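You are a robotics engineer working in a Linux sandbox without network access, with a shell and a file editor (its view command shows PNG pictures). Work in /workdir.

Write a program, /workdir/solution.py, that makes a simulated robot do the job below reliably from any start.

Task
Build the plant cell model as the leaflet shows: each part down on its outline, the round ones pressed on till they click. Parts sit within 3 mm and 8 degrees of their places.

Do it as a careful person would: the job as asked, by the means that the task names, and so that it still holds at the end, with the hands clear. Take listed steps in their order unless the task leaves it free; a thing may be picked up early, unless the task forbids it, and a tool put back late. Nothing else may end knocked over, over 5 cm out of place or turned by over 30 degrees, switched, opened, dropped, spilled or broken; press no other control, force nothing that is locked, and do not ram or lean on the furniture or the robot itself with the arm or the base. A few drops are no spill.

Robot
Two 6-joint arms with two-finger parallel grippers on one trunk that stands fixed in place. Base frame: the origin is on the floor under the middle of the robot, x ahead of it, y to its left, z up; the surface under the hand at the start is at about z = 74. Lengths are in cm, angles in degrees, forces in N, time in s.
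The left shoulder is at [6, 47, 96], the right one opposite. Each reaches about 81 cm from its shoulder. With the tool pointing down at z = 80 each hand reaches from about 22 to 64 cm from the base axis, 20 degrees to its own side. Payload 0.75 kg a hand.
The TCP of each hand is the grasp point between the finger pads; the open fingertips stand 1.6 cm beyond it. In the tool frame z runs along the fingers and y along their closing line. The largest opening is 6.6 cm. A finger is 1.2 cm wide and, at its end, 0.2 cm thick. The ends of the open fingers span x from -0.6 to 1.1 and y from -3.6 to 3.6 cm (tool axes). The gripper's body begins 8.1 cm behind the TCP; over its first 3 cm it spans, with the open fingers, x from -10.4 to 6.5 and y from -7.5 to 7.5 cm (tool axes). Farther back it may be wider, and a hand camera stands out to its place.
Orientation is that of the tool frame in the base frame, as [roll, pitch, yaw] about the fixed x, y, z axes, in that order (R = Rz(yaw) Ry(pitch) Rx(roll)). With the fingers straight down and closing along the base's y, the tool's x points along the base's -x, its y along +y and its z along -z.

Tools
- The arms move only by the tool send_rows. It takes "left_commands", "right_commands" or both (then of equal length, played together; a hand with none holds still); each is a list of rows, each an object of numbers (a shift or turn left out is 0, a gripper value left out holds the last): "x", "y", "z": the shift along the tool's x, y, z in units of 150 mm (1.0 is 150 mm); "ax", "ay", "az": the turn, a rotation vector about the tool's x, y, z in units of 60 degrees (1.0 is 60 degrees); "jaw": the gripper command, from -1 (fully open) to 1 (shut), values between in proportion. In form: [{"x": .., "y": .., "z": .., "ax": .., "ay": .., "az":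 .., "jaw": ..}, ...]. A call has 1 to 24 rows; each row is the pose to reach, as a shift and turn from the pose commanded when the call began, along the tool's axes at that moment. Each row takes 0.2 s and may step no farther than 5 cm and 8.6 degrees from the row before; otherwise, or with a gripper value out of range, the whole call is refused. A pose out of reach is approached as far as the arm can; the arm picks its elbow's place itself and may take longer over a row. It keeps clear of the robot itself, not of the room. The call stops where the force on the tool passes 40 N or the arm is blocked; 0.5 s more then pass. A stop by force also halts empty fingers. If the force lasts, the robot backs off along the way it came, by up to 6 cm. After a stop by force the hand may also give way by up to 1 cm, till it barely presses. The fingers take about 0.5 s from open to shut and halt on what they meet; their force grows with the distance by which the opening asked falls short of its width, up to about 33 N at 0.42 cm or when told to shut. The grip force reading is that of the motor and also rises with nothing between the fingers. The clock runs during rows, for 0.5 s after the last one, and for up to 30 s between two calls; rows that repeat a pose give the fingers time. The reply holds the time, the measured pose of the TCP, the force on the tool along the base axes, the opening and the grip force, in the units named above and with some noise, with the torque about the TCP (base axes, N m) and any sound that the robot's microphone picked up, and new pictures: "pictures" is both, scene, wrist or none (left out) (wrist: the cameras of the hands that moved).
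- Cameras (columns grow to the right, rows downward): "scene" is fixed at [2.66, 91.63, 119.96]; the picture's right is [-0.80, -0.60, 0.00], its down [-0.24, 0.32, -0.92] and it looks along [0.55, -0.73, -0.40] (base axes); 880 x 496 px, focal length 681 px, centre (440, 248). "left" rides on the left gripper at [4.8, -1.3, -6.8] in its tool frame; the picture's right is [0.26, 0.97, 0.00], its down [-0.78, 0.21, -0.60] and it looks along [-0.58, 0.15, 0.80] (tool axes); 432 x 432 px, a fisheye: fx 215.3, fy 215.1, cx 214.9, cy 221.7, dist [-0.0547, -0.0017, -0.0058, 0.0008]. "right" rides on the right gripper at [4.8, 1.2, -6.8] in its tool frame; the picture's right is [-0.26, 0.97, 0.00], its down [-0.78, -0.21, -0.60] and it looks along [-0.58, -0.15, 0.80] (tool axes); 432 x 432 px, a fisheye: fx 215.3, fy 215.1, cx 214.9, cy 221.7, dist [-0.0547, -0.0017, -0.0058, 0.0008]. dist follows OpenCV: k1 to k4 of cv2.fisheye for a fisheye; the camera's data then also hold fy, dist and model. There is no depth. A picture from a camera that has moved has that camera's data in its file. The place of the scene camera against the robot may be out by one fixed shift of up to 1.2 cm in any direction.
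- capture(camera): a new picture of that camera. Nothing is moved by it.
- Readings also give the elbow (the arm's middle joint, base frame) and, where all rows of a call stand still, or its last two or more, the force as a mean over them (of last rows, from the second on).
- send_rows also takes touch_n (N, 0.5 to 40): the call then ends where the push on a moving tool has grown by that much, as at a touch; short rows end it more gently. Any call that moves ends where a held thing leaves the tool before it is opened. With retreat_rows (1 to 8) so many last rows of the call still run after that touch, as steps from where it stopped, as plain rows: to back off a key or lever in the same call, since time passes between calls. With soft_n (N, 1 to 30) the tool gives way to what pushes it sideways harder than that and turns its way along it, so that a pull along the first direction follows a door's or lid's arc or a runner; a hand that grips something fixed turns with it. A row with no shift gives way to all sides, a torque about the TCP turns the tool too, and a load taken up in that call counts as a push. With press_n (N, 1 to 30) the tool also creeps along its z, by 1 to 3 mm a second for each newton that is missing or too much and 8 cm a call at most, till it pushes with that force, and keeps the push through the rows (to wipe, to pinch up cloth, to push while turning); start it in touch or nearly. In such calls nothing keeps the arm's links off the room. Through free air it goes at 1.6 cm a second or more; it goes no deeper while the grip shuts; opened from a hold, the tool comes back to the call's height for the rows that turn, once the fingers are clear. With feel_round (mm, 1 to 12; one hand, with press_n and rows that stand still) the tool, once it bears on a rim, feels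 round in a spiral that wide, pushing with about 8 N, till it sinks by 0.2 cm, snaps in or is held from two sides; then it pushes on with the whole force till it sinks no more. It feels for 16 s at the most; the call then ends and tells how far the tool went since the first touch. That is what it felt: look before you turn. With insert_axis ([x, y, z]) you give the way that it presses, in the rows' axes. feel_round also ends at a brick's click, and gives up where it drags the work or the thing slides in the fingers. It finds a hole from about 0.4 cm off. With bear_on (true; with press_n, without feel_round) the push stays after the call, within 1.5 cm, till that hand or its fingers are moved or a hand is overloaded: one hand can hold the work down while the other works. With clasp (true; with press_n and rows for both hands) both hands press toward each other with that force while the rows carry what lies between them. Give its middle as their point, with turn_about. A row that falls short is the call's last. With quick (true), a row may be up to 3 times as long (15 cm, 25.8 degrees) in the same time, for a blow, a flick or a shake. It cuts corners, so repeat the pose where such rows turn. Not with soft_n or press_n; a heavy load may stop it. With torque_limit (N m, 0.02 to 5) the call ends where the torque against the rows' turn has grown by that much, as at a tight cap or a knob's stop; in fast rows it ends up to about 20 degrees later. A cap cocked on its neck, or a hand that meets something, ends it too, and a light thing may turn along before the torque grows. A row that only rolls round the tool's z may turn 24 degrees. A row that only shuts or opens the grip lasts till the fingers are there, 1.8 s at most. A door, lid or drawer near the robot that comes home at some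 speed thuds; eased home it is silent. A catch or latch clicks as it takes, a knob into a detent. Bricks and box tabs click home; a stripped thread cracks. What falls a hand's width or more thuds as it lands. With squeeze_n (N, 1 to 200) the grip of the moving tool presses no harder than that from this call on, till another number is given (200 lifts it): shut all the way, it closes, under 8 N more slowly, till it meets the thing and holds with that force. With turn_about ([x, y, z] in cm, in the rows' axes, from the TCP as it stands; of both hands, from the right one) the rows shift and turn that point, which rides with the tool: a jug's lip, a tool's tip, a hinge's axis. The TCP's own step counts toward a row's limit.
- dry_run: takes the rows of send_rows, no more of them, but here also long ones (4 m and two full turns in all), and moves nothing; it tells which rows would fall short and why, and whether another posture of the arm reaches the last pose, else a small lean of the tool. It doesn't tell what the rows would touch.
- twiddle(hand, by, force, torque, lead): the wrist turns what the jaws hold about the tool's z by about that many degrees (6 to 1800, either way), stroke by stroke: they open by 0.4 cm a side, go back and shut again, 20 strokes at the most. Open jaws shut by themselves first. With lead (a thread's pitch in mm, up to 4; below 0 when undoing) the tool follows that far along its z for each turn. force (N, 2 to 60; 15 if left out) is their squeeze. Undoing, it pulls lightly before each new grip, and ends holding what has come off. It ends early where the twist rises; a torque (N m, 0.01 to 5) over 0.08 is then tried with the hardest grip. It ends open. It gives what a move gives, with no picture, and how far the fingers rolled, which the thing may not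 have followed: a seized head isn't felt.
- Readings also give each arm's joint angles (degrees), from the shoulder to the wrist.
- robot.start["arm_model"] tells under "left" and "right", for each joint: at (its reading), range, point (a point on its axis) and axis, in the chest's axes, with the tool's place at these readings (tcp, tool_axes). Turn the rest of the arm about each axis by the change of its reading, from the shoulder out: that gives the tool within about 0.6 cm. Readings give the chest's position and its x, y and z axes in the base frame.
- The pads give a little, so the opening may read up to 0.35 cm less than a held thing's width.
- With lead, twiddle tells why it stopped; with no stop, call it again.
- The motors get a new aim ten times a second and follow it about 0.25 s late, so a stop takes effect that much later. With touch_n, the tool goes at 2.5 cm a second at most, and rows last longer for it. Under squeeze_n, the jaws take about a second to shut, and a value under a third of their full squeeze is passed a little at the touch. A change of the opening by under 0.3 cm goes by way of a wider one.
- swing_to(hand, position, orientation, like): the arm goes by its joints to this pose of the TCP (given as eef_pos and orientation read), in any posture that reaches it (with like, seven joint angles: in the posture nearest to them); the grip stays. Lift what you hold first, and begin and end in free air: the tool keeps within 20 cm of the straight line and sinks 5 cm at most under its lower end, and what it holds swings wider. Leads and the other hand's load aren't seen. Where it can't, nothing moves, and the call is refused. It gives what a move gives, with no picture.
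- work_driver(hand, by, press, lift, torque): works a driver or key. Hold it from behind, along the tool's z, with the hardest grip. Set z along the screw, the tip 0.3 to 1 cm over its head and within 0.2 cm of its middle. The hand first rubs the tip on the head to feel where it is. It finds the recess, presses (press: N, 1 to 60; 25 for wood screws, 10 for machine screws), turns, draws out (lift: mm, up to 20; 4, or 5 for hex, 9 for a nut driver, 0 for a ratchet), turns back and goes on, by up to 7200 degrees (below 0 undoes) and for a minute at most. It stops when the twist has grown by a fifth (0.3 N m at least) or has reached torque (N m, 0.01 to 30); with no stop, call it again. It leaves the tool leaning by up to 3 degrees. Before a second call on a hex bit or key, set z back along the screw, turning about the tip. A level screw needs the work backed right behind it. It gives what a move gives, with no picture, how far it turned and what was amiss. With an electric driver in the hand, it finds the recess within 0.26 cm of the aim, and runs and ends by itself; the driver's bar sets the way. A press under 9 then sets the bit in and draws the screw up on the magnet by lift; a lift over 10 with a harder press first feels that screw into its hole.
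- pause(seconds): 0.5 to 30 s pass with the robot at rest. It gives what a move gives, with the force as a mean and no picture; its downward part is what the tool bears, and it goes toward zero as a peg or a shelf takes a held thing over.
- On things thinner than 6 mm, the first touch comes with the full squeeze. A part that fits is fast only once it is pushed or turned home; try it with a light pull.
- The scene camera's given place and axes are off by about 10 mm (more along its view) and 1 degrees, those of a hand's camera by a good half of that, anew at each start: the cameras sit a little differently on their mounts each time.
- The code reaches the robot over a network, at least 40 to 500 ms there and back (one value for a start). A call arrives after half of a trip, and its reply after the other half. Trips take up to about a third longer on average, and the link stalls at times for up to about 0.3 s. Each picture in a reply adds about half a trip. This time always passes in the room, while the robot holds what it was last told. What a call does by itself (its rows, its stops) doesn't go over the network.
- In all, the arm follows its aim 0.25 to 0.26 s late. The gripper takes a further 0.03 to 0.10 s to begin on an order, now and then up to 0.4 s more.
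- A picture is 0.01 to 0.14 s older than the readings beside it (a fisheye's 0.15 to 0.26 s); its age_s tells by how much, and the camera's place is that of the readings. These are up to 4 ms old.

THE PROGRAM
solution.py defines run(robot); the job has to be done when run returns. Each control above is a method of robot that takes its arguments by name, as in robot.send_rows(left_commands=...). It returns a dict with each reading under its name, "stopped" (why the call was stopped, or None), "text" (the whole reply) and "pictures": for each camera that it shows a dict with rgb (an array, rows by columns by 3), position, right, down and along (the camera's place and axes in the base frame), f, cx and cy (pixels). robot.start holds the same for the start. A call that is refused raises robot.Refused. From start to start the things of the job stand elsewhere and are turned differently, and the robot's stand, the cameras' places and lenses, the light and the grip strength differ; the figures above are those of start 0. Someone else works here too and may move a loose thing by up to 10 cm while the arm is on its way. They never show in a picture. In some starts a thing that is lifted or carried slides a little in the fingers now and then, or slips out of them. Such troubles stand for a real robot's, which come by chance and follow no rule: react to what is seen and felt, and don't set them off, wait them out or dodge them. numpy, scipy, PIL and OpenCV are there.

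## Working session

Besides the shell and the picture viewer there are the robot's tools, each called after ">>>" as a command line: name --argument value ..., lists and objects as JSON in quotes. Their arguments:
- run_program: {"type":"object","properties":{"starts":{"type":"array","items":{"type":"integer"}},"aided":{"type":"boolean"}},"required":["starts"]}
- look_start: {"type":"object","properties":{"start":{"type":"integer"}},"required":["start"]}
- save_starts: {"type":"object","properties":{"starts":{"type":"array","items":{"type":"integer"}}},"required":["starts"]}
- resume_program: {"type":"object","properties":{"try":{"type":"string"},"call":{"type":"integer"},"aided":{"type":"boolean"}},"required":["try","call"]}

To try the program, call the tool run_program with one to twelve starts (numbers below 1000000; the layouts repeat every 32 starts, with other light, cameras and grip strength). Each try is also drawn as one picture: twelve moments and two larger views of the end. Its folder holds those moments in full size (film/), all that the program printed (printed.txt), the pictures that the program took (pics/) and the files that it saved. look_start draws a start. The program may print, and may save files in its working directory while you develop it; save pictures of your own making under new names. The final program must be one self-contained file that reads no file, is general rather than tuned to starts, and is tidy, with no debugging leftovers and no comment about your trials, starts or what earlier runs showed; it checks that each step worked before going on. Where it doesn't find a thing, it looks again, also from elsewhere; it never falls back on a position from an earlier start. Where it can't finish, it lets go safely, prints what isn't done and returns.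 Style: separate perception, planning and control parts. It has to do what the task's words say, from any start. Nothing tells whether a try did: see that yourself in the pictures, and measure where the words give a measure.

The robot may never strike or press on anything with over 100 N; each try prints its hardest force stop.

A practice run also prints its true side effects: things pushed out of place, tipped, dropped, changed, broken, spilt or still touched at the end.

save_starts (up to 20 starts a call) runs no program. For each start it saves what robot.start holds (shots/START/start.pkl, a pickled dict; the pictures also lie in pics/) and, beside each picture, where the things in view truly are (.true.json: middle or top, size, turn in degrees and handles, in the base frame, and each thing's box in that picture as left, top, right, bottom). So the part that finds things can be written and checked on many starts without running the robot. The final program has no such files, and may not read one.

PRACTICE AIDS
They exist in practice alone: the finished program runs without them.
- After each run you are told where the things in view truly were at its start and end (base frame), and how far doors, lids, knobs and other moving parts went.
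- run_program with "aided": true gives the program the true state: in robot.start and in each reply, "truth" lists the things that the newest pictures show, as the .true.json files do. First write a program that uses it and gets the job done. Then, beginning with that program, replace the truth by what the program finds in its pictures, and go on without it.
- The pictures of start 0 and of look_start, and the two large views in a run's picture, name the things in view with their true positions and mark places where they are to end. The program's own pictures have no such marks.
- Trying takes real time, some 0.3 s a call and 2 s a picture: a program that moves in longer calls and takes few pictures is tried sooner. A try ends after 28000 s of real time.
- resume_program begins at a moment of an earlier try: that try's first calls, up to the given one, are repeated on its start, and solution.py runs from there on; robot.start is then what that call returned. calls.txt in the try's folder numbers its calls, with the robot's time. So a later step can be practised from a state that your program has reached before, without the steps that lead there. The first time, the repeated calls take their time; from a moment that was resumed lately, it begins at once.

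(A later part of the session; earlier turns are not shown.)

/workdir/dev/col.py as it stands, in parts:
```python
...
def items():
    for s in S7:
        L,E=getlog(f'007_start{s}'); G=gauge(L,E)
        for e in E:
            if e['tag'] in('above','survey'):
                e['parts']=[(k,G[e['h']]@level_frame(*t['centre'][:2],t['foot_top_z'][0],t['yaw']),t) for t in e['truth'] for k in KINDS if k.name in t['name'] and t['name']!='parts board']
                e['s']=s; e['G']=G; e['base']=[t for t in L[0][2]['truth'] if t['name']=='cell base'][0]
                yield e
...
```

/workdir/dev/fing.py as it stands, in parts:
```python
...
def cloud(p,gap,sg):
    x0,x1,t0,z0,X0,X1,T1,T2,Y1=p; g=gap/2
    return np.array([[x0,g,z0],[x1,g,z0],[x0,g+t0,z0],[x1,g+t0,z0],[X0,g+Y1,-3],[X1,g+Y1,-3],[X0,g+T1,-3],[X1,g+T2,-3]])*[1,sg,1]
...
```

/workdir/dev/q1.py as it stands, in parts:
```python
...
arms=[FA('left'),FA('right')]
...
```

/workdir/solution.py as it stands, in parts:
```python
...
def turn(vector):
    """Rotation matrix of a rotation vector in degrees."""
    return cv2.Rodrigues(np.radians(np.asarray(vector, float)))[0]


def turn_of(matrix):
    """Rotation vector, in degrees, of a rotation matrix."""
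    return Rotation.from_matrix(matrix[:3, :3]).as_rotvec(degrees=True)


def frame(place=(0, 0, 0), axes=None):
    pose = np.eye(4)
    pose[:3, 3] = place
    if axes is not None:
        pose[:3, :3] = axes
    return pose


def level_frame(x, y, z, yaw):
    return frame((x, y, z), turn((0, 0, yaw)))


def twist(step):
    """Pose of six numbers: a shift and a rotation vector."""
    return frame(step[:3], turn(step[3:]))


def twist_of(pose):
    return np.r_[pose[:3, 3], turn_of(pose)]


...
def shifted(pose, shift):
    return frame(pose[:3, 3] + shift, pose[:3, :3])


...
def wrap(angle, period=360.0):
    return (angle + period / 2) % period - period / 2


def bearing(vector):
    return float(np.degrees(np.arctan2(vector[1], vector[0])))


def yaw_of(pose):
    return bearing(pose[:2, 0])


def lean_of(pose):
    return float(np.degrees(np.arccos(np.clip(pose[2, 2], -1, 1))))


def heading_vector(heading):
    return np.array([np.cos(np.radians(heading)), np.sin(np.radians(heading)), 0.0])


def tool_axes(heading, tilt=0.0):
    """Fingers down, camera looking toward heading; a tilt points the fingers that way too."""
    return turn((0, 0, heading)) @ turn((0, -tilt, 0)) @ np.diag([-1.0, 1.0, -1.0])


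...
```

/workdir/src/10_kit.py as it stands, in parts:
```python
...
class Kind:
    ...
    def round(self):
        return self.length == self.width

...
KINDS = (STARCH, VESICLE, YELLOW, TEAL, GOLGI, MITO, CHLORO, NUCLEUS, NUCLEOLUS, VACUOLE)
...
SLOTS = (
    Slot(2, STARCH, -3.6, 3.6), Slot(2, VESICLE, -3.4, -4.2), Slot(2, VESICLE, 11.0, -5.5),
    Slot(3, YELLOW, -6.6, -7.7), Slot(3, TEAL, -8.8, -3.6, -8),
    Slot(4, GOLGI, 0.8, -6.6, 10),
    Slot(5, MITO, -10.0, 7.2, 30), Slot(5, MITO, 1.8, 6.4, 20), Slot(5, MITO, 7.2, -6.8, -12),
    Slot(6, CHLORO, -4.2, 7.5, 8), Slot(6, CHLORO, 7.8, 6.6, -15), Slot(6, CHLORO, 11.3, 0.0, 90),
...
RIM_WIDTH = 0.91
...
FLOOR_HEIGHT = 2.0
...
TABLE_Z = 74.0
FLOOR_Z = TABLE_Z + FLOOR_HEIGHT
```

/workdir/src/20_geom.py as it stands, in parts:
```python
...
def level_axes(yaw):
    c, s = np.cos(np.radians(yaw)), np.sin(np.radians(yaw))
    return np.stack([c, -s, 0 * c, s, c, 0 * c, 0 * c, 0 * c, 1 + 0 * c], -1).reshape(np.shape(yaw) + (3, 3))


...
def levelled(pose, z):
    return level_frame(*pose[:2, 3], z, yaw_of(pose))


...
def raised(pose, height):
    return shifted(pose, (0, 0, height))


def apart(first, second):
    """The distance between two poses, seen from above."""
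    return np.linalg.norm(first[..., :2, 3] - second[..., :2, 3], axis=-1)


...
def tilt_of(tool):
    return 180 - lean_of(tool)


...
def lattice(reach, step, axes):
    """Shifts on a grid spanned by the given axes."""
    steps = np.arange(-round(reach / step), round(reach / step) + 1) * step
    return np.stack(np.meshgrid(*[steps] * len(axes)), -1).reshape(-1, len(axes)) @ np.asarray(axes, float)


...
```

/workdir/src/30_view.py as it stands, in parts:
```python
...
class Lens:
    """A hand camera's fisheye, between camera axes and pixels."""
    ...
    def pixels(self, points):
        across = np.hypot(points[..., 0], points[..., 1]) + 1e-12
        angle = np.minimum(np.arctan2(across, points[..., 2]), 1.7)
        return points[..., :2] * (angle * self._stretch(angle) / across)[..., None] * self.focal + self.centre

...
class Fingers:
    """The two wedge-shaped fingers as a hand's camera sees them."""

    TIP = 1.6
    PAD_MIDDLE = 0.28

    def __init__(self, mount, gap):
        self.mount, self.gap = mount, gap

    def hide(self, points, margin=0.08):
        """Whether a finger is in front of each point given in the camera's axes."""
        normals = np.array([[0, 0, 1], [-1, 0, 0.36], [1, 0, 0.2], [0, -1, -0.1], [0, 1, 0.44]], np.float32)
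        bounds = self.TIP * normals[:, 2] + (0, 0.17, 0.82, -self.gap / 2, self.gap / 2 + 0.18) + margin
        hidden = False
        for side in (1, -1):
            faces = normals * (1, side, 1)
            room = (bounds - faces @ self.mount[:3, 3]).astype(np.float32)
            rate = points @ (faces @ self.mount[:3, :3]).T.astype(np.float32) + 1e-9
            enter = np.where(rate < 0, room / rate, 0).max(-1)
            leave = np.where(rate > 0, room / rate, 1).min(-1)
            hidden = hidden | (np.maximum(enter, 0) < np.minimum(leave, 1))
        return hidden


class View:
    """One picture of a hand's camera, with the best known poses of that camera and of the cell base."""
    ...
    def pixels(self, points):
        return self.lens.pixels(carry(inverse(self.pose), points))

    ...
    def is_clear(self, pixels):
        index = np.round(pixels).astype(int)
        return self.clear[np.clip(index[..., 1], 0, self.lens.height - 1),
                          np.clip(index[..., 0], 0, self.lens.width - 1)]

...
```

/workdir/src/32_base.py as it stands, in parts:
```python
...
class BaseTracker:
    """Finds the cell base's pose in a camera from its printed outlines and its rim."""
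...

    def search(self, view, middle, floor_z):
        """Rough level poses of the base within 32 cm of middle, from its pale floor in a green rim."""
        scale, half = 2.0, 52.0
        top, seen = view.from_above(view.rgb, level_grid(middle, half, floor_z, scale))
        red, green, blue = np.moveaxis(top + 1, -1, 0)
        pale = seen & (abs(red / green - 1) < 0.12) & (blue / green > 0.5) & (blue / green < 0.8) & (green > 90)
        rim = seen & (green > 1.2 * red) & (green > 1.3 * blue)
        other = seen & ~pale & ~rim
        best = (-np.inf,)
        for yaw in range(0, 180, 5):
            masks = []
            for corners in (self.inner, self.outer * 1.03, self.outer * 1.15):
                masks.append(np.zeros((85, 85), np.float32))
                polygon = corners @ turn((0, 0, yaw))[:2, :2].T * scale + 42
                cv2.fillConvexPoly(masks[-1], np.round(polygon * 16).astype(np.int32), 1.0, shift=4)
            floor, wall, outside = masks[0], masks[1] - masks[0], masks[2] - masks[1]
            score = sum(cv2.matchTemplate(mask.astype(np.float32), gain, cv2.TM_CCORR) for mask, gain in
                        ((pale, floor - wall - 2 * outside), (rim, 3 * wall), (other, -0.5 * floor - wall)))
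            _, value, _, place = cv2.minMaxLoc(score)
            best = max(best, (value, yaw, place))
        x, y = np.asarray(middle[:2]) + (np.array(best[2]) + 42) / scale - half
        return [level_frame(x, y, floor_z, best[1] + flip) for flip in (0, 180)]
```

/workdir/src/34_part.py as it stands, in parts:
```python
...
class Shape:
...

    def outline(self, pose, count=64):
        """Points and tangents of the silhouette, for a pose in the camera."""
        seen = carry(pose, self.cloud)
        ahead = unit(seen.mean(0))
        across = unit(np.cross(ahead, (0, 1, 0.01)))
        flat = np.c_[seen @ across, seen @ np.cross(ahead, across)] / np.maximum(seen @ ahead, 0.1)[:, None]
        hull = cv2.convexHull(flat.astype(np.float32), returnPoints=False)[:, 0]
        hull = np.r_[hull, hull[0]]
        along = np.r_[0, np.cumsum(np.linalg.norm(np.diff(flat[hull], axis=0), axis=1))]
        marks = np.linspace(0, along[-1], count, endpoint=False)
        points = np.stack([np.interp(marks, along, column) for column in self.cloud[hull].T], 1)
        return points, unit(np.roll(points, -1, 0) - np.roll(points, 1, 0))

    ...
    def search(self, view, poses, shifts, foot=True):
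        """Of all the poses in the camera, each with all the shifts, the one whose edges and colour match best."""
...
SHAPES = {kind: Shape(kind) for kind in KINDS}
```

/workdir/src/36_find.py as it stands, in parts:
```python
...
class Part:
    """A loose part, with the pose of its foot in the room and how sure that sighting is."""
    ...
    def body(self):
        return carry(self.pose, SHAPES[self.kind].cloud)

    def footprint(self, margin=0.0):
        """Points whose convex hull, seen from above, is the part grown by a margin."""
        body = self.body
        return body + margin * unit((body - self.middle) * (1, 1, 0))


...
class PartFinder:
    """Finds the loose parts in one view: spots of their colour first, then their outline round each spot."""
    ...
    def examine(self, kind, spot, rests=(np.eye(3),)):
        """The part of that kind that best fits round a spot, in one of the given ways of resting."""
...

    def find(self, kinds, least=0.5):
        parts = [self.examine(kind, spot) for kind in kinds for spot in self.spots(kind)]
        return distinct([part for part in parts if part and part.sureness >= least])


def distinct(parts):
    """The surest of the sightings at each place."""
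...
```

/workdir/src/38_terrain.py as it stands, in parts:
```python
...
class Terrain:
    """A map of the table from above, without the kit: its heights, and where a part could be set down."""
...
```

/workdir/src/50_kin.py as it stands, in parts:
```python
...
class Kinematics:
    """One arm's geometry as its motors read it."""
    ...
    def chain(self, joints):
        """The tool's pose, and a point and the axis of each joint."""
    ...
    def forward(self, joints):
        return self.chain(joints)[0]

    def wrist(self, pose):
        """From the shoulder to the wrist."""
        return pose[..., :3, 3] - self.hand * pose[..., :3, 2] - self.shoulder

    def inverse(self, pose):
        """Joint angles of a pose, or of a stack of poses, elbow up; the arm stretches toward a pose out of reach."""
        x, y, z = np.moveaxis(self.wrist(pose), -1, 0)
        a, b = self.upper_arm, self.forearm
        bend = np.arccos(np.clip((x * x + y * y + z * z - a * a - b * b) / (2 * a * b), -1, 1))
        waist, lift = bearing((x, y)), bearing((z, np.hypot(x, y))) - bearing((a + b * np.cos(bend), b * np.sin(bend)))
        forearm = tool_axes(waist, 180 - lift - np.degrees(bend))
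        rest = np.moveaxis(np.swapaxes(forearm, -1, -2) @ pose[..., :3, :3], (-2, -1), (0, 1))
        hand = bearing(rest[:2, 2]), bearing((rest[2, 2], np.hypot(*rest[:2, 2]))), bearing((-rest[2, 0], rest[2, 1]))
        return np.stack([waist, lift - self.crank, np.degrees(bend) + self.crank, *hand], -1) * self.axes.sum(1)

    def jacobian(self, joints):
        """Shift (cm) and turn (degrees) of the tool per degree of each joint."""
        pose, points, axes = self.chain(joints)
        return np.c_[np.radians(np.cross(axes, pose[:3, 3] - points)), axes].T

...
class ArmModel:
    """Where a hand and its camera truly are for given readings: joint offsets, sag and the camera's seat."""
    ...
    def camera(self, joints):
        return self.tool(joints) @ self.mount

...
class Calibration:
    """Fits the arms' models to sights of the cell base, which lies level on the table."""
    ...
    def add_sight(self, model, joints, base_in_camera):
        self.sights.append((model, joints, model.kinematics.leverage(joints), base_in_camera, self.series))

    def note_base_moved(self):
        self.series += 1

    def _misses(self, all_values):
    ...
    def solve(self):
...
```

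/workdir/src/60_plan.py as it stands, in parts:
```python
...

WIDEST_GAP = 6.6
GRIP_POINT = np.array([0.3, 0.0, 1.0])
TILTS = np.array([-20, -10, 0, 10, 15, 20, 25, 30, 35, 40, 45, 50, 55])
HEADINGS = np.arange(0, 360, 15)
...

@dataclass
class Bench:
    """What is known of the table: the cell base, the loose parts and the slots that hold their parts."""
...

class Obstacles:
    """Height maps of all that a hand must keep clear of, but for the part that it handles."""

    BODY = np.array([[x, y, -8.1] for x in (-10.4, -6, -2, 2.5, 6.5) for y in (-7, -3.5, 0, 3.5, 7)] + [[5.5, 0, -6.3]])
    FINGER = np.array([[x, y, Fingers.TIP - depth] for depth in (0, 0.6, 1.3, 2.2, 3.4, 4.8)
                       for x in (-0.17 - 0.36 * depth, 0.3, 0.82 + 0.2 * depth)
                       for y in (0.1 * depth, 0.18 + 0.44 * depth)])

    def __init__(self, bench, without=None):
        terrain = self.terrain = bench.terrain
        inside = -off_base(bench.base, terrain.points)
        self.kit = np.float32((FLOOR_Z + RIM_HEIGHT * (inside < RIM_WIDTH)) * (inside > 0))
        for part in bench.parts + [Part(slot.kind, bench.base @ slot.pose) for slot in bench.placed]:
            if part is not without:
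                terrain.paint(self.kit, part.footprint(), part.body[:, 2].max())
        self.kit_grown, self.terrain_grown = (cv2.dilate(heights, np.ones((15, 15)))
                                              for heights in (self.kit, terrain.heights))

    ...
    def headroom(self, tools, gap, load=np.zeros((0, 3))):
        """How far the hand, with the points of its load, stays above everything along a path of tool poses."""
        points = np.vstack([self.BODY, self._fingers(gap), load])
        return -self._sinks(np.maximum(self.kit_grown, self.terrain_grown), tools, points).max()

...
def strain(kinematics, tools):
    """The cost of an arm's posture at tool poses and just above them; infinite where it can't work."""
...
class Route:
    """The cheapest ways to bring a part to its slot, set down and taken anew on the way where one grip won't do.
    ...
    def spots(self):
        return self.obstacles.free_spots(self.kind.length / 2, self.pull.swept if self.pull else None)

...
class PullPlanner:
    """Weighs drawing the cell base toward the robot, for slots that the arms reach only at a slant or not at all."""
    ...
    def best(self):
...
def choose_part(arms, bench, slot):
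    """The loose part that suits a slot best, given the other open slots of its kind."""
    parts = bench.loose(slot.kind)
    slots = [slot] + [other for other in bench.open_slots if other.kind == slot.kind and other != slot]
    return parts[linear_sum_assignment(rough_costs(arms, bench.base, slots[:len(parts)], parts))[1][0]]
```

```bash
cd /workdir
python3 - <<'EOF'
p='src/60_plan.py'; s=open(p).read()
a=s.index("@dataclass\nclass Bench:"); b=s.index("class Obstacles:")
s=s[:a]+s[b:]
s=s.replace("for part in bench.parts + [Part(slot.kind, bench.base @ slot.pose) for slot in bench.placed]:","for part in bench.parts + bench.placed_parts:")
open(p,'w').write(s)
p='src/50_kin.py'; s=open(p).read()
s=s.replace("/ (2 * a * b), -1, 1))","/ (2 * a * b), -1, 0.985))")
open(p,'w').write(s)
p='src/36_find.py'; s=open(p).read()
s=s.replace('''    def footprint(self, margin=0.0):''','''    def move_to(self, pose):
        """Takes a newly seen pose, the way round that is nearest to the old one."""
        twist_round = wrap(yaw_of(inverse(self.pose) @ pose))
        back = twist_round if self.kind.round else twist_round - wrap(twist_round, 180)
        self.pose = pose @ frame(axes=level_axes(-back))
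        if lean_of(self.pose) < 3:
            self.pose = levelled(self.pose, self.pose[2, 3])

    def footprint(self, margin=0.0):''')
s=s.replace('''    def find(self, kinds, least=0.5):
        parts = [self.examine(kind, spot) for kind in kinds for spot in self.spots(kind)]
        return distinct([part for part in parts if part and part.sureness >= least])
''','''    def find(self, kinds):
        parts = [self.examine(kind, spot) for kind in kinds for spot in self.spots(kind)]
        return distinct([part for part in parts if part and part.sureness >= 0.3])

    def shows(self, part):
        """Whether the part would be in plain sight."""
        near = apart(part.pose, self.view.pose) < 1.2 * (self.view.pose[2, 3] - TABLE_Z)
        return near and self.view.is_clear(self.view.pixels(part.body[::8])).mean() > 0.85
''')
s+='''

def refit_standing(view, kind, guess, reach, yaws=(0,)):
    """The pose in the room, and the support, of a part that stands within reach of a guess."""
    shape, seen = SHAPES[kind], inverse(view.pose) @ guess
    poses = [seen @ frame(axes=level_axes(yaw)) for yaw in ((0,) if kind.round else yaws)]
    rough, _ = shape.search(view, poses, lattice(reach, 0.12, guess[:3, :2].T @ view.pose[:3, :3]))
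    fit = shape.fit(view, rough, (0.4, 0.4, 0.15, 0.3, 0.3, 6))
    return view.pose @ fit.pose, fit.support


def refit_held(view, kind, held):
    """The pose in the tool, and the support, of a held part that may have slid or swung between the fingers."""
    shape, from_tool = SHAPES[kind], inverse(view.fingers.mount)
    fit = shape.fit(view, from_tool @ held, (0.08, 0.08, 0.05, 0.5, 0.5, 1), foot=False)
    pivots = [frame(GRIP_POINT, turn((0, swing, 0))) @ frame(-GRIP_POINT) for swing in range(-36, 37, 6)]
    rough, _ = shape.search(view, [from_tool @ pivot @ held for pivot in pivots],
                            lattice(1.2, 0.12, from_tool[:3, [0, 2]].T), foot=False)
    slid = shape.fit(view, rough, (0.3, 0.3, 0.3, 3, 3, 3), foot=False)
    fit = slid if slid.support > fit.support + 0.12 else fit
    return view.fingers.mount @ fit.pose, fit.support
'''
open(p,'w').write(s)
p='src/30_view.py'; s=open(p).read()
s=s.replace("    PAD_MIDDLE = 0.28\n","")
open(p,'w').write(s)
p='src/10_kit.py'; s=open(p).read()
s+='''WIDEST_GAP = 6.6
GRIP_POINT = np.array([0.3, 0.0, 1.0])
''' if False else ''
s=s.replace("FLOOR_Z = TABLE_Z + FLOOR_HEIGHT\n","FLOOR_Z = TABLE_Z + FLOOR_HEIGHT\nWIDEST_GAP = 6.6\nGRIP_POINT = np.array([0.3, 0.0, 1.0])\n")
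open(p,'w').write(s)
p='src/60_plan.py'; s=open(p).read()
s=s.replace("WIDEST_GAP = 6.6\nGRIP_POINT = np.array([0.3, 0.0, 1.0])\n","")
open(p,'w').write(s)
p='src/32_base.py'; s=open(p).read()
s=s.rstrip()+'''

    def locate(self, view, covered=()):
        """The base's fit in a view: near where it was, or else wherever the view shows it; None if it doesn't."""
        into_camera = inverse(view.pose)
        for rough in (False, True):
            fit = self.fit(view, into_camera @ view.base, covered, rough)
            if fit.good and (fit.outline_share > 0.5 or fit.rim_share > 0.75):
                return self.fit(view, fit.pose, covered)
        fits = [self.fit(view, into_camera @ guess, covered, True) for guess in self.search(view, view.base[:3, 3])]
        fit = max(fits, key=lambda fit: fit.outline_hits)
        return fit if fit.good and fit.outline_hits > 30 and fit.outline_share > 0.35 else None


'''
s=s.replace("def search(self, view, middle, floor_z):","def search(self, view, middle):").replace("half, floor_z, scale)","half, FLOOR_Z, scale)").replace("level_frame(x, y, floor_z,","level_frame(x, y, FLOOR_Z,")
open(p,'w').write(s)
EOF
cat > src/40_bench.py <<'EOF'
# ======================================================================
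# Perception: what is known of the table
# ======================================================================

@dataclass
class Bench:
    """The cell base, the slots that hold their parts, and the sightings of loose parts."""
    base: np.ndarray
    terrain: Terrain = None
    parts: list = field(default_factory=list)
    placed: list = field(default_factory=list)

    @property
    def open_slots(self):
        return [slot for slot in SLOTS if slot not in self.placed]

    @property
    def placed_parts(self):
        return [Part(slot.kind, self.base @ slot.pose) for slot in self.placed]

    @property
    def covered(self):
        return [SLOTS.index(slot) for slot in self.placed]

    def wanted(self, kind):
        return sum(slot.kind == kind for slot in self.open_slots)

    def loose(self, kind):
        """The surest sightings of a kind, as many as the model still needs."""
        sightings = [part for part in self.parts if part.kind == kind]
        return sorted(sightings, key=lambda part: -part.sureness)[:self.wanted(kind)]

    @property
    def loose_parts(self):
        return [part for kind in KINDS for part in self.loose(kind)]

    def update(self, view, kinds=KINDS):
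        """Takes in what a view shows of the loose parts, and doubts those that it should show and doesn't."""
        finder, kinds = PartFinder(view), [kind for kind in kinds if self.wanted(kind)]
        missed = [part for part in self.parts if part.kind in kinds and finder.shows(part)]
        for seen in finder.find(kinds):
            if any(apart(seen.pose, part.pose) < 1 and part.kind == seen.kind for part in self.placed_parts):
                continue
            known = [part for part in self.parts if part.kind == seen.kind and apart(part.pose, seen.pose) < 2]
            if not known:
                self.parts.append(seen)
                continue
            part = known[0]
            if seen.sureness > part.sureness - 0.25 or part in missed:
                part.move_to(seen.pose)
            part.sureness = min(max(part.sureness, seen.sureness) + 0.15 * min(part.sureness, seen.sureness), 1)
            missed = [other for other in missed if other is not part]
        for part in missed:
            part.sureness *= 0.5
        self.parts = [part for part in distinct(self.parts) if part.sureness >= 0.3]


EOF
cat > src/70_arm.py <<'EOF'
# ======================================================================
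# Control: one arm
# ======================================================================

@dataclass
class Shot:
    """A hand camera's picture with the readings that go with it."""
    arm: object
    rgb: np.ndarray
    joints: np.ndarray
    gap: float

    def view(self, base):
        model = self.arm.model
        return View(self.rgb, self.arm.lens, model.camera(self.joints), Fingers(model.mount, self.gap), base)


class Arm:
    """Moves one hand between true poses, allowing for the sag and friction of its joints."""

    SAG = np.array([0.0, 1.45, 0.28, 0.9, 0.9, 0.0])
    FRICTION = np.array([0.18, 0.33, 0.55, 0.25, 0.30, 0.20])
    LOADED_FRICTION = np.array([0.0, 0.9, 0.0, 0.0, 0.0, 0.0])
    STIFFNESS = np.array([0.75, 4.6, 4.0, 0.17, 0.65, 0.18])
    ROWS_PER_CALL = 24

    def __init__(self, robot, side):
        start, picture = robot.start, robot.start["pictures"][side]
        self.robot, self.side, self.outward = robot, side, 1 if side == "left" else -1
        self.kinematics = Kinematics(start["arm_model"][side], np.array(start["chest position"]))
        self.lens = Lens(picture)
        self.sounds = []
        self._note(start)
        left, _, right = np.linalg.svd(np.array([picture["right"], picture["down"], picture["along"]]).T)
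        self.model = ArmModel(self.kinematics, inverse(self.read_pose) @ frame(picture["position"], left @ right))
        self.aim, self.aim_known = self.read_pose, False

    def _note(self, reply):
        axes = Rotation.from_euler("xyz", reply[self.side + "_orientation"], degrees=True).as_matrix()
        self.read_pose = frame(reply[self.side + "_eef_pos"], axes)
        self.joints = self.kinematics.inverse(self.read_pose)
        angles = np.delete(reply[self.side + "_joint angles"], 2)
        if angles[2] < 35 or angles[4] < 8:
            self.joints = angles
        self.gap = reply[self.side + "_finger_gap"]
        self.stopped = reply.get("stopped")
        self.sounds += [reply["heard"]] if reply.get("heard") else []

    @property
    def tool(self):
        return self.model.tool(self.joints)

    def heading_to(self, point):
        return bearing(point[:2] - self.kinematics.shoulder[:2])

    def shoot(self):
        return Shot(self, self.robot.capture(camera=self.side)["pictures"][self.side]["rgb"], self.joints, self.gap)

    def _sag(self, joints):
        leverage = self.kinematics.leverage(joints)
        return self.SAG * leverage, self.FRICTION + self.LOADED_FRICTION * abs(leverage)

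    def _play(self, commands, gap=None, **options):
        """Sends commanded joint angles as rows; False if the robot stopped on the way."""
        poses = []
        for pose in map(self.kinematics.forward, commands):
            last = poses[-1] if poses else self.aim
            step = twist_of(inverse(last) @ pose)
            count = int(max(np.linalg.norm(step[:3]) / 4.8, np.linalg.norm(step[3:]) / 8.4)) + 1
            poses += [last @ twist(step * k / count) for k in range(1, count + 1)]
        for first in range(0, len(poses), self.ROWS_PER_CALL):
            batch = poses[first:first + self.ROWS_PER_CALL]
            if not self._send([twist_of(inverse(self.aim) @ pose) for pose in batch], gap, **options):
                return False
            self.aim = batch[-1]
        return True

    def _send(self, steps, gap=None, **options):
        rows = [dict(zip(("x", "y", "z", "ax", "ay", "az"), (step / (15, 15, 15, 60, 60, 60)).tolist())) for step in steps]
        if gap is not None:
            rows = [dict(row, jaw=float(np.clip(1 - 2 * gap / WIDEST_GAP, -1, 1))) for row in rows]
        self._note(self.robot.send_rows(**{self.side + "_commands": rows}, **options))
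        if self.stopped:
            self.aim, self.aim_known = self.read_pose, False
        return not self.stopped

    def follow(self, path, gap=None, settle=2):
        """Goes through joint angles, each joint led by its friction, and eases the lead off at the end."""
        commands, last, lead = [], self.joints, 0
        for joints in path:
            sag, friction = self._sag(joints)
            lead = lead if joints is last else friction * np.clip((joints - last) / 0.04, -1, 1)
            commands.append(joints - sag + lead)
            last = joints
        return self._play(commands + commands[-1:] * settle + [last - sag], gap)

    def line(self, start, end, step):
        shift, swing = end[:3, 3] - start[:3, 3], turn_of(end[:3, :3] @ start[:3, :3].T)
        count = int(max(np.linalg.norm(shift) / step, np.linalg.norm(swing) / 7.5)) + 1
        return [self.model.joints(frame(start[:3, 3] + shift * k / count, turn(swing * k / count) @ start[:3, :3]))
                for k in range(1, count + 1)]

    def move(self, pose, step=1.5, gap=None):
        return self.follow(self.line(self.tool, pose, step), gap)

    def arc(self, start, end):
        """Tool poses from one to another by way of the joints, with the height on a straight ramp."""
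        first, last = self.model.joints(start), self.model.joints(end)
        count = int(max(np.linalg.norm(end[:3, 3] - start[:3, 3]) / 3.5, abs(last - first).max() / 7.0)) + 1
        shares = np.linspace(0, 1, count + 1)
        poses = np.array([self.model.tool(first + share * (last - first)) for share in shares])
        poses[:, 2, 3] = start[2, 3] + shares * (end[2, 3] - start[2, 3])
        return poses

    def travel(self, goal, height, gap=None):
        """Rises to a clear height, goes over and comes straight down to the goal."""
        up, over = (raised(end, max(height - end[2, 3], 0)) for end in (self.tool, goal))
        if not self.aim_known and not (self.move(raised(up, 2)) and self.swing(raised(up, 2))):
            return False
        path = self.line(self.tool, up, 1.8)
        path += path[-1:] + [self.model.joints(pose) for pose in self.arc(up, over)[1:]]
        if over[2, 3] > goal[2, 3] + 0.2:
            path += path[-1:] + self.line(over, goal, 1.8)
        return self.follow(path, gap)

    def swing(self, pose):
        """Goes by the joints through free air; afterwards the commanded pose is known again."""
        joints = self.model.joints(pose)
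        command = joints - self._sag(joints)[0]
        aim = self.kinematics.forward(command)
        self._note(self.robot.swing_to(
            hand=self.side, position=aim[:3, 3].tolist(), like=np.insert(command, 2, 0).tolist(),
            orientation=Rotation.from_matrix(aim[:3, :3]).as_euler("xyz", degrees=True).tolist()))
        self.aim, self.aim_known = (self.read_pose, False) if self.stopped else (aim, True)
        return self.aim_known

    def push(self, force):
        """Presses straight down with about that force from where the hand is; 0 lets it rest there."""
        sag, friction = self._sag(self.joints)
        torque = -force * np.degrees(self.kinematics.jacobian(self.joints)[2]) / 100
        lead = torque / self.STIFFNESS + friction * np.clip(torque / self.STIFFNESS / 0.1, -1, 1) * (0, 1, 1, 0, 0, 0)
        return self._play([self.joints - sag + lead] * 3)

    def grip(self, gap):
        return self._send([np.zeros(6)], gap)


EOF
cat > src/80_skills.py <<'EOF'
# ======================================================================
# Control: looking round
# ======================================================================

class Setback(Exception):
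    """A step didn't work; what is known of the table has been brought up to date."""


class Hands:
    """Both arms at the table: one works while the other waits aside."""

    def __init__(self, robot):
        self.arms = [Arm(robot, "right"), Arm(robot, "left")]
        self.bench = Bench(level_frame(48, 0, FLOOR_Z, 0))
        self.tracker = BaseTracker()
        self.active = None

    @staticmethod
    def _parking(arm):
        return frame((30, 42 * arm.outward, 97), tool_axes(0))

    def wake(self):
        for arm in self.arms:
            arm.swing(raised(arm.tool, 2))
        self.active = self.arms[1]

    def park(self):
        if self.active:
            self.go(self.active, self._parking(self.active), WIDEST_GAP)
            self.active = None

    def go(self, arm, goal, gap=None, load=np.zeros((0, 3))):
        """Takes a hand to a pose, over all that is known to be in the way."""
        if arm is not self.active:
            self.park()
            self.active = arm
        height = 85.0
        if self.bench.terrain:
            height = max(min(arm.tool[2, 3], goal[2, 3]), 80.0)
            path = arm.arc(*(raised(end, max(height - end[2, 3], 0)) for end in (arm.tool, goal)))
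            path[:, 2, 3] = height
            height += np.clip(1.3 - Obstacles(self.bench).headroom(path, gap or arm.gap, load), 0, 12)
        if not arm.travel(goal, height, gap):
            raise Setback(arm.stopped)

    def look(self, arm):
        return arm.shoot().view(self.bench.base)

    def see_base(self, view):
        """The base's pose as a view shows it, or None."""
        fit = self.tracker.locate(view, self.bench.covered)
        if fit is None:
            return None
        view.base = self.bench.base = levelled(view.pose @ fit.pose, FLOOR_Z)
        return view.pose @ fit.pose

    def look_at(self, point, height=88.0, swivel=0.0, arm=None):
        """A view of a point on the table, from as near above it as an arm comes."""
        arm = arm or self.arms[int(point[1] > 0)]
        heading = arm.heading_to(point)
        for back in range(0, 40, 2):
            tool = frame((*(point - back * heading_vector(heading))[:2], height), tool_axes(heading + swivel, min(back, 20)))
            if strain(arm.kinematics, tool) < 4:
                break
        self.go(arm, tool)
        return self.look(arm)


class Survey:
    """Finds the cell base, calibrates both arms on it, and maps the table."""

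    STATIONS = ((38, 10, -15), (54, 22, 10), (62, 44, 10), (38, 46, -15))
    CALIBRATION_VIEWS = ((-70, 0, 84), (0, 0, 90), (0, 30, 85), (100, 0, 84), (150, -20, 86))

    def __init__(self, hands):
        self.hands, self.bench = hands, hands.bench
        self.calibration = Calibration([arm.model for arm in hands.arms])

    def _tour(self, arm, height=95.0, heading=0.0):
        for x, y, tilt in self.STATIONS:
            self.hands.go(arm, frame((x, y * arm.outward, height), tool_axes(heading * arm.outward, tilt)))
            yield arm.shoot()

    def _find_base(self, shots):
        return any(self.hands.see_base(shot.view(self.bench.base)) is not None for shot in shots)

    def _calibrate(self, arm):
        """Sights the base in several postures of the arm."""
        for swivel, tilt, height in self.CALIBRATION_VIEWS:
            heading = arm.heading_to(self.bench.base[:3, 3])
            tool = frame((*self.bench.base[:2, 3], height), tool_axes(heading + swivel * arm.outward, tilt))
            tool = shifted(tool, -4 * heading_vector(heading))
            while np.linalg.norm(arm.kinematics.wrist(tool)) > 57:
                tool = shifted(tool, -heading_vector(heading))
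            self.hands.go(arm, tool)
            shot = arm.shoot()
            fit = self.hands.tracker.locate(shot.view(self.bench.base))
            if fit and fit.outline_hits > 100:
                if apart(arm.model.camera(shot.joints) @ fit.pose, self.bench.base) > 3.5:
                    self.calibration.note_base_moved()
                self.calibration.add_sight(arm.model, shot.joints, fit.pose)
                self.calibration.solve()
                self.bench.base = levelled(arm.model.camera(shot.joints) @ fit.pose, FLOOR_Z)

    def run(self):
        right, left = self.hands.arms
        shots = list(self._tour(right)) + list(self._tour(left))
        others = (shot for heading in (-35, 35) for arm in (left, right) for shot in self._tour(arm, 90, heading))
        if not self._find_base(itertools.chain(shots, others)):
            raise Setback("the cell base wasn't found")
        for arm in (left, right):
            self._calibrate(arm)
        views = [shot.view(self.bench.base) for shot in shots]
        for view in views:
            self.bench.update(view)
        self.bench.terrain = Terrain(views, self.bench.base, self.bench.loose_parts)

    def look_for(self, kind):
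        """Looks the table over until a loose part of that kind is seen."""
        for height, heading in ((92, -25), (88, 25)):
            for arm in sorted(self.hands.arms, key=lambda arm: arm is not self.hands.active):
                for shot in self._tour(arm, height, heading):
                    self.bench.update(shot.view(self.bench.base))
                    if any(part.sureness > 0.5 for part in self.bench.loose(kind)):
                        return


# ======================================================================
# Control: handling the parts
# ======================================================================

@dataclass
class Load:
    """A part in a hand, with its pose in the tool."""
    arm: Arm
    kind: Kind
    held: np.ndarray
    width: float

    @property
    def pose(self):
        return self.arm.tool @ self.held

    @property
    def points(self):
        return carry(self.held, SHAPES[self.kind].cloud[::4])

    @property
    def lost(self):
        return self.arm.gap < min(self.width - 0.7, 1.0 * self.kind.width - 0.7)

    def tool_for(self, pose):
        return pose @ inverse(self.held)


class Handling:
    """Taking, carrying, setting down and fitting one part; each step checks itself and raises Setback if it fails."""

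    ABOVE = 4.0
    HOVER = 1.15

    def __init__(self, hands):
        self.hands, self.bench = hands, hands.bench

    def take(self, pick):
        arm, part, kind = pick.arm, pick.part, pick.part.kind
        planned = part.pose
        self.hands.go(arm, raised(part.pose @ pick.grip, self.ABOVE), pick.gap)
        part.sureness = min(part.sureness, 0.55)
        self.bench.update(self.hands.look(arm), [kind])
        if part not in self.bench.parts or apart(part.pose, planned) > 1.5 or abs(yaw_of(inverse(planned) @ part.pose)) > 12:
            raise Setback(f"the {kind.name} isn't where it was")
        if apart(part.pose @ pick.grip, arm.tool) > 0.4:
            arm.move(raised(part.pose @ pick.grip, self.ABOVE - 1))
        self._surround(pick)
        arm.grip(0)
        return self._check_grip(pick)

    def _surround(self, pick):
        """Brings the open fingers down round the part, correcting by sight."""
        arm, part = pick.arm, pick.part
        for attempt in range(3):
            arm.move(part.pose @ pick.grip, step=1.0)
            pose, support = refit_standing(self.hands.look(arm), part.kind, part.pose, 0.7, (-6, 0, 6))
            if support < 0.4:
                break
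            part.move_to(pose)
            miss = abs(twist_of(inverse(part.pose @ pick.grip) @ arm.tool)[:3])
            if (miss < np.array([0.15, 0.25, 0.12 if part.kind.dome else 0.25]) * (1, 1.5, 2.5)[attempt]).all():
                return
        arm.move(raised(arm.tool, self.ABOVE))
        raise Setback(f"the fingers didn't get round the {part.kind.name}")

    def _check_grip(self, pick):
        arm, part, kind = pick.arm, pick.part, pick.part.kind
        if kind.width - 0.6 < arm.gap < pick.gap - 0.3:
            guess = arm.tool @ frame(carry(inverse(arm.tool), part.pose[:3, 3]) * (1, 0, 1), (inverse(arm.tool) @ part.pose)[:3, :3])
            skew = wrap(bearing(-pick.grip[:2, 0]), 90)
            yaws = np.arange(min(skew, 0) - 8, max(skew, 0) + 9, 4)
            pose, support = refit_standing(self.hands.look(arm), kind, guess, 0.5, yaws)
            if support > 0.4:
                self.bench.parts.remove(part)
                return Load(arm, kind, inverse(arm.tool) @ pose, arm.gap)
        arm.grip(pick.gap)
        arm.move(raised(arm.tool, self.ABOVE))
        raise Setback(f"the grip on the {kind.name} didn't hold")

    def carry(self, load, pose):
        try:
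            self.hands.go(load.arm, load.tool_for(pose), load=load.points)
        finally:
            self._check_load(load)

    def _check_load(self, load):
        if load.lost or "left the tool" in (load.arm.stopped or ""):
            self.bench.parts.append(Part(load.kind, levelled(load.pose, TABLE_Z), 0.5))
            raise Setback(f"the {load.kind.name} slipped out")

    def release(self, load):
        arm = load.arm
        arm.push(0)
        arm.grip(min(arm.gap + 1.1, WIDEST_GAP))
        arm.move(raised(arm.tool, self.ABOVE))

    def set_down(self, load, pose):
        self.carry(load, raised(pose, 1.5))
        load.arm.move(load.tool_for(raised(pose, -0.3)), step=0.5)
        self.bench.parts.append(Part(load.kind, levelled(load.pose, SHAPES[load.kind].lowest(pose))))
        self.release(load)

    def _sight_slot(self, load, place):
        """Looks at the base and the held part; gives the pose in the room of a place on the base."""
        view = self.hands.look(load.arm)
        base = self.hands.see_base(view)
        load.held, support = refit_held(view, load.kind, load.held)
        if base is None:
            raise Setback("the cell base isn't in sight")
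        return base @ place

    def fit(self, load, slot, pose):
        arm, place = load.arm, inverse(self.bench.base) @ pose
        self.carry(load, raised(pose, 3.2))
        goal = self._sight_slot(load, place)
        arm.sounds.clear()
        for attempt in range(4):
            for _ in range(3):
                arm.move(load.tool_for(raised(goal, self.HOVER)), step=0.8)
                self._check_load(load)
                goal = self._sight_slot(load, place)
                if apart(load.pose, goal) < 0.12:
                    break
            arm.move(load.tool_for(raised(goal, -0.2)), step=0.3)
            if self._press_home(load, goal):
                break
            arm.push(0)
        self.release(load)
        self._check_slot(arm, slot)

    def _press_home(self, load, goal):
        arm = load.arm
        for force in (4, 10, 18, 28) if load.kind.round else (4,):
            if "snap" in arm.sounds:
                return True
            arm.push(force)
            if load.pose[2, 3] - goal[2, 3] > 0.45:
                return False
        return "snap" in arm.sounds or not load.kind.round

    def _check_slot(self, arm, slot):
        self.bench.placed.append(slot)
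        view = self.hands.look(arm)
        base = self.hands.see_base(view)
        goal = (self.bench.base if base is None else base) @ slot.pose
        pose, support = refit_standing(view, slot.kind, goal, 0.6, (-8, -4, 0, 4, 8))
        miss = twist_of(inverse(goal) @ pose)
        if support < 0.5 or np.linalg.norm(miss[:2]) > 0.3 or abs(miss[2]) > 0.35:
            self.bench.placed.remove(slot)
            self.bench.parts.append(Part(slot.kind, pose, 0.5))
            raise Setback(f"the {slot.kind.name} doesn't sit on its outline")

    def pull_base(self, pull):
        arm = pull.arm
        self.hands.go(arm, raised(self.bench.base @ pull.grip, self.ABOVE), PullPlanner.GAP)
        start = self.bench.base
        base = self.hands.see_base(self.hands.look(arm))
        if base is None or apart(base, start) > 1.5:
            raise Setback("the cell base isn't where it was")
        arm.move(raised(base @ pull.grip, 2))
        arm.move(base @ pull.grip, step=0.7)
        arm.grip(0)
        if arm.gap > RIM_WIDTH - 0.5:
            grip = inverse(self.bench.base) @ arm.tool
            arm.move(shifted(arm.tool, (-pull.distance, 0, 0)), step=1.0)
            self.bench.base = levelled(arm.tool @ inverse(grip), FLOOR_Z)
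        arm.push(0)
        arm.grip(PullPlanner.GAP)
        arm.move(raised(arm.tool, self.ABOVE + 3))
        self.hands.see_base(self.hands.look(arm))
        if self.bench.base[0, 3] > start[0, 3] - pull.distance + 3:
            raise Setback("the cell base didn't come along")


EOF
cat > src/90_main.py <<'EOF'
# ======================================================================
# The job
# ======================================================================

class Builder:
    """Goes through the leaflet's steps, trying each one anew after a setback."""

    TRIES = 8

    def __init__(self, robot):
        self.hands = Hands(robot)
        self.arms, self.bench = self.hands.arms, self.hands.bench
        self.survey, self.handling = Survey(self.hands), Handling(self.hands)

    def _persist(self, step, *arguments):
        for _ in range(self.TRIES):
            try:
                return step(*arguments)
            except Setback as setback:
                last = setback
        raise last

    def _move_part(self, part, slot, pull=None):
        """Takes a part once, and puts it on its slot or at least nearer to that."""
        route = Route(self.arms, self.bench, slot, part, pull)
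        pick = route.pick(part, self.hands.active)
        if pick.cost == np.inf:
            raise Setback(f"the {part.kind.name} is out of reach")
        load = self.handling.take(pick)
        put = route.put(load.arm, load.held)
        if put.on_slot:
            self.handling.fit(load, slot, put.pose)
        else:
            self.handling.set_down(load, put.pose)

    def _bring_base_in_reach(self):
        pull = PullPlanner(self.arms, self.bench).best()
        if not pull.distance:
            return
        for part in pull.blockers:
            slots = [slot for slot in self.bench.open_slots if slot.kind == part.kind]
            self._move_part(part, min(slots, key=lambda slot: apart(self.bench.base @ slot.pose, part.pose)), pull)
        self.handling.pull_base(pull)

    def _fill(self, slot):
        for _ in range(4):
            if not self.bench.loose(slot.kind):
                self.survey.look_for(slot.kind)
            if not self.bench.loose(slot.kind):
                raise Setback(f"no {slot.kind.name} was found")
            self._move_part(choose_part(self.arms, self.bench, slot), slot)
            if slot in self.bench.placed:
                return
        raise Setback(f"the {slot.kind.name} didn't get to its place")

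    def build(self):
        self.hands.wake()
        self.survey.run()
        self._persist(self._bring_base_in_reach)
        for slot in SLOTS:
            self._persist(self._fill, slot)
        self.hands.park()


def run(robot):
    try:
        Builder(robot).build()
    except Setback as setback:
        print("Not done:", setback)
EOF
python3 - <<'EOF'
p='/workdir/src/34_part.py'; s=open(p).read()
s=s.replace('''    def outline(self, pose, count=64):''','''    def lowest(self, pose):
        return pose[2, 3] + (self.cloud @ pose[2, :3]).min()

    def outline(self, pose, count=64):''')
open(p,'w').write(s)
EOF
cat > dev/trace.py <<'EOF'
# ---- development only ----
import pickle, time, traceback
np.set_printoptions(precision=2,suppress=True,linewidth=220)
class Rec:
    def __init__(s,robot): s._r=robot; s.start=robot.start; s.Refused=robot.Refused; s.f=open('log.txt','w',buffering=1); s.truth=robot.start.get('truth'); s.t0=time.time(); s.clock=0; s.n=0; s.calls=[]; s.views=[]; s.last={}
    def __getattr__(s,n):
        f=getattr(s._r,n)
        def g(**k):
            r=f(**k); s.n+=1; s.clock=r.get('clock',s.clock)
            if n!='capture': s.last=r
            s.calls.append((n,k,{a:b for a,b in r.items() if a not in('pictures','text')}))
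            if n=='capture': s.truth=r.get('truth')
            if r.get('stopped') or r.get('heard'): s.p('   !',n,r.get('stopped') or '',r.get('heard') or '')
            return r
        return g
    def p(s,*a): print(f'{s.n:4d} {s.clock:4.0f}',*a,file=s.f)
R=None; BLD=None
def _wrap(owner,name,before=None,after=None):
    f=owner[name] if isinstance(owner,dict) else getattr(owner,name)
    def g(*a,**k):
        if before: before(*a,**k)
        try: r=f(*a,**k)
        except Setback as e:
            if not hasattr(e,'told'): e.told=1; R.p('SETBACK',name,e)
            raise
        if after: after(r,*a,**k)
        return r
    if isinstance(owner,dict): owner[name]=g
    else: setattr(owner,name,g)
def _pose(T): return f"({T[0,3]:.1f},{T[1,3]:.1f},{T[2,3]:.2f} y{yaw_of(T):.0f} l{lean_of(T):.0f})"
def _tool(T): return f"h{bearing(-T[:2,0]):.0f} t{tilt_of(T):.0f}"
def _true(kind,T):
    ts=[t for t in R.truth or [] if kind.name in t['name']]
    if not ts: return ''
    t=min(ts,key=lambda t:np.linalg.norm(np.array(t['centre'])-T[:3,3])); B=[b for b in R.truth if 'base' in b['name']]
    s=f"TRUE {t['centre'][:2]} z{t['foot_top_z'][0]} y{t['yaw']:.0f} l{t['tilt']}"
    if B:
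        c=carry(inverse(level_frame(*B[0]['centre'][:2],76,B[0]['yaw'])),t['centre']); sl=min([x for x in SLOTS if x.kind==kind],key=lambda x:np.hypot(x.x-c[0],x.y-c[1]))
        if np.hypot(sl.x-c[0],sl.y-c[1])<3: s+=f" slot{c[:2]-(sl.x,sl.y)} {wrap(t['yaw']-B[0]['yaw']-sl.yaw,180):.0f}"
    return s
def _shot(r,arm):
    import inspect
    R.views.append(dict(n=R.n,h=arm.side,rgb=r.rgb,joints=r.joints,gap=r.gap,values=arm.model.values.copy(),given=arm.model.given_mount,base=BLD.bench.base.copy(),placed=BLD.bench.covered,truth=R.truth,by=[f.function for f in inspect.stack(0)[1:9] if f.function not in('g','look')][:3],notes=[]))
def _note(*a): R.views[-1]['notes'].append(a)
_wrap(Arm,'shoot',after=_shot)
def _survey(r,s):
    R.p('base',_pose(s.bench.base),'sights',len(s.calibration.sights),'worst',np.sort(abs(s.calibration._misses(np.concatenate([m.values for m in s.calibration.models]))))[-3:])
    for k in KINDS: R.p('  ',k.name[:6],*[f"{_pose(p.pose)}{p.sureness:.2f}" for p in s.bench.parts if p.kind==k])
_wrap(Survey,'run',after=_survey)
_wrap(Survey,'look_for',before=lambda s,k:R.p('LOOK FOR',k.name))
_wrap(PullPlanner,'best',after=lambda r,s:R.p('pull',round(r.distance,1),r.arm and r.arm.side,[p.kind.name for p in r.blockers]))
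_wrap(Handling,'pull_base',after=lambda r,s,p:R.p('pulled',_pose(s.bench.base)))
_wrap(Handling,'take',before=lambda s,p:R.p('TAKE',p.part.kind.name,p.arm.side,_pose(p.part.pose),_tool(p.part.pose@p.grip),f"skew {wrap(bearing(-p.grip[:2,0]),180)*(not p.part.kind.round):.0f} gap {p.gap:.1f} cost {p.cost:.1f}"),after=lambda r,s,p:R.p('  held',r.held[:3,3],'gap',r.arm.gap))
def _rs(r,v,kind,guess,*a): _note('standing',kind.name,guess,r[0],r[1]); R.p('    stand',R.views[-1]['by'][0][:9],twist_of(inverse(guess)@r[0])[[0,1,2,5]],f'{r[1]:.2f}',_pose(r[0]),_true(kind,r[0]))
_wrap(globals(),'refit_standing',after=_rs)
def _rh(r,v,kind,held): _note('held',kind.name,held,r[0],r[1]); R.p('    inhand',twist_of(inverse(held)@r[0]),f'{r[1]:.2f}')
_wrap(globals(),'refit_held',after=_rh)
def _loc(r,s,v,*a):
    if r is None: R.p('    NO BASE')
    else: _note('base',r.pose,r.outline_hits,r.rim_hits); R.fit=r
_wrap(BaseTracker,'locate',after=_loc)
_wrap(Handling,'_sight_slot',after=lambda r,s,l,p:R.p('    sight',twist_of(inverse(r)@l.pose),R.fit.outline_hits,R.fit.rim_hits))
_wrap(Handling,'fit',before=lambda s,l,sl,p:R.p('FIT',SLOTS.index(sl),_tool(l.tool_for(p))),after=lambda r,s,l,sl,p:R.p('  OK',SLOTS.index(sl)))
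_wrap(Handling,'set_down',before=lambda s,l,p:R.p('SET',_pose(p),_tool(l.tool_for(p))))
_wrap(Handling,'_press_home',before=lambda s,l,g:R.p('    down',twist_of(inverse(g)@l.pose)),after=lambda r,s,l,g:R.p('    pressed',r,twist_of(inverse(g)@l.pose)[:3],R.last[l.arm.side+'_wrist_force']))
for _n in('_fill','_move_part','_bring_base_in_reach'): _wrap(Builder,_n)
_wrap(Builder,'build',before=lambda s:globals().__setitem__('BLD',s))
_run=run
def run(robot):
    global R
    R=Rec(robot)
    try: _run(R)
    except BaseException: R.p(traceback.format_exc()); print('CRASH')
    finally:
        R.p('END placed',len(BLD.bench.placed),'real',round(time.time()-R.t0),'cpu',round(time.process_time()),'pics',len(R.views))
        st={k:v for k,v in robot.start.items()}
        pickle.dump(dict(start=st,views=R.views,calls=R.calls),open('rec.pkl','wb'))
EOF
cat > mk.sh <<'EOF'
#!/bin/bash
cd /workdir; for f in src/*.py; do python3 -c "import sys;print(open('$f').read().strip()+'\n\n')"; done | python3 -c "import sys;print(sys.stdin.read().strip())" > final.py
if [ "$1" = final ]; then cp final.py solution.py; else cat final.py dev/trace.py $1 > solution.py; fi
python3 -c "exec(open('solution.py').read())" && wc -l solution.py
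EOF
chmod +x mk.sh; ./mk.sh
```

```text
2023 solution.py
```

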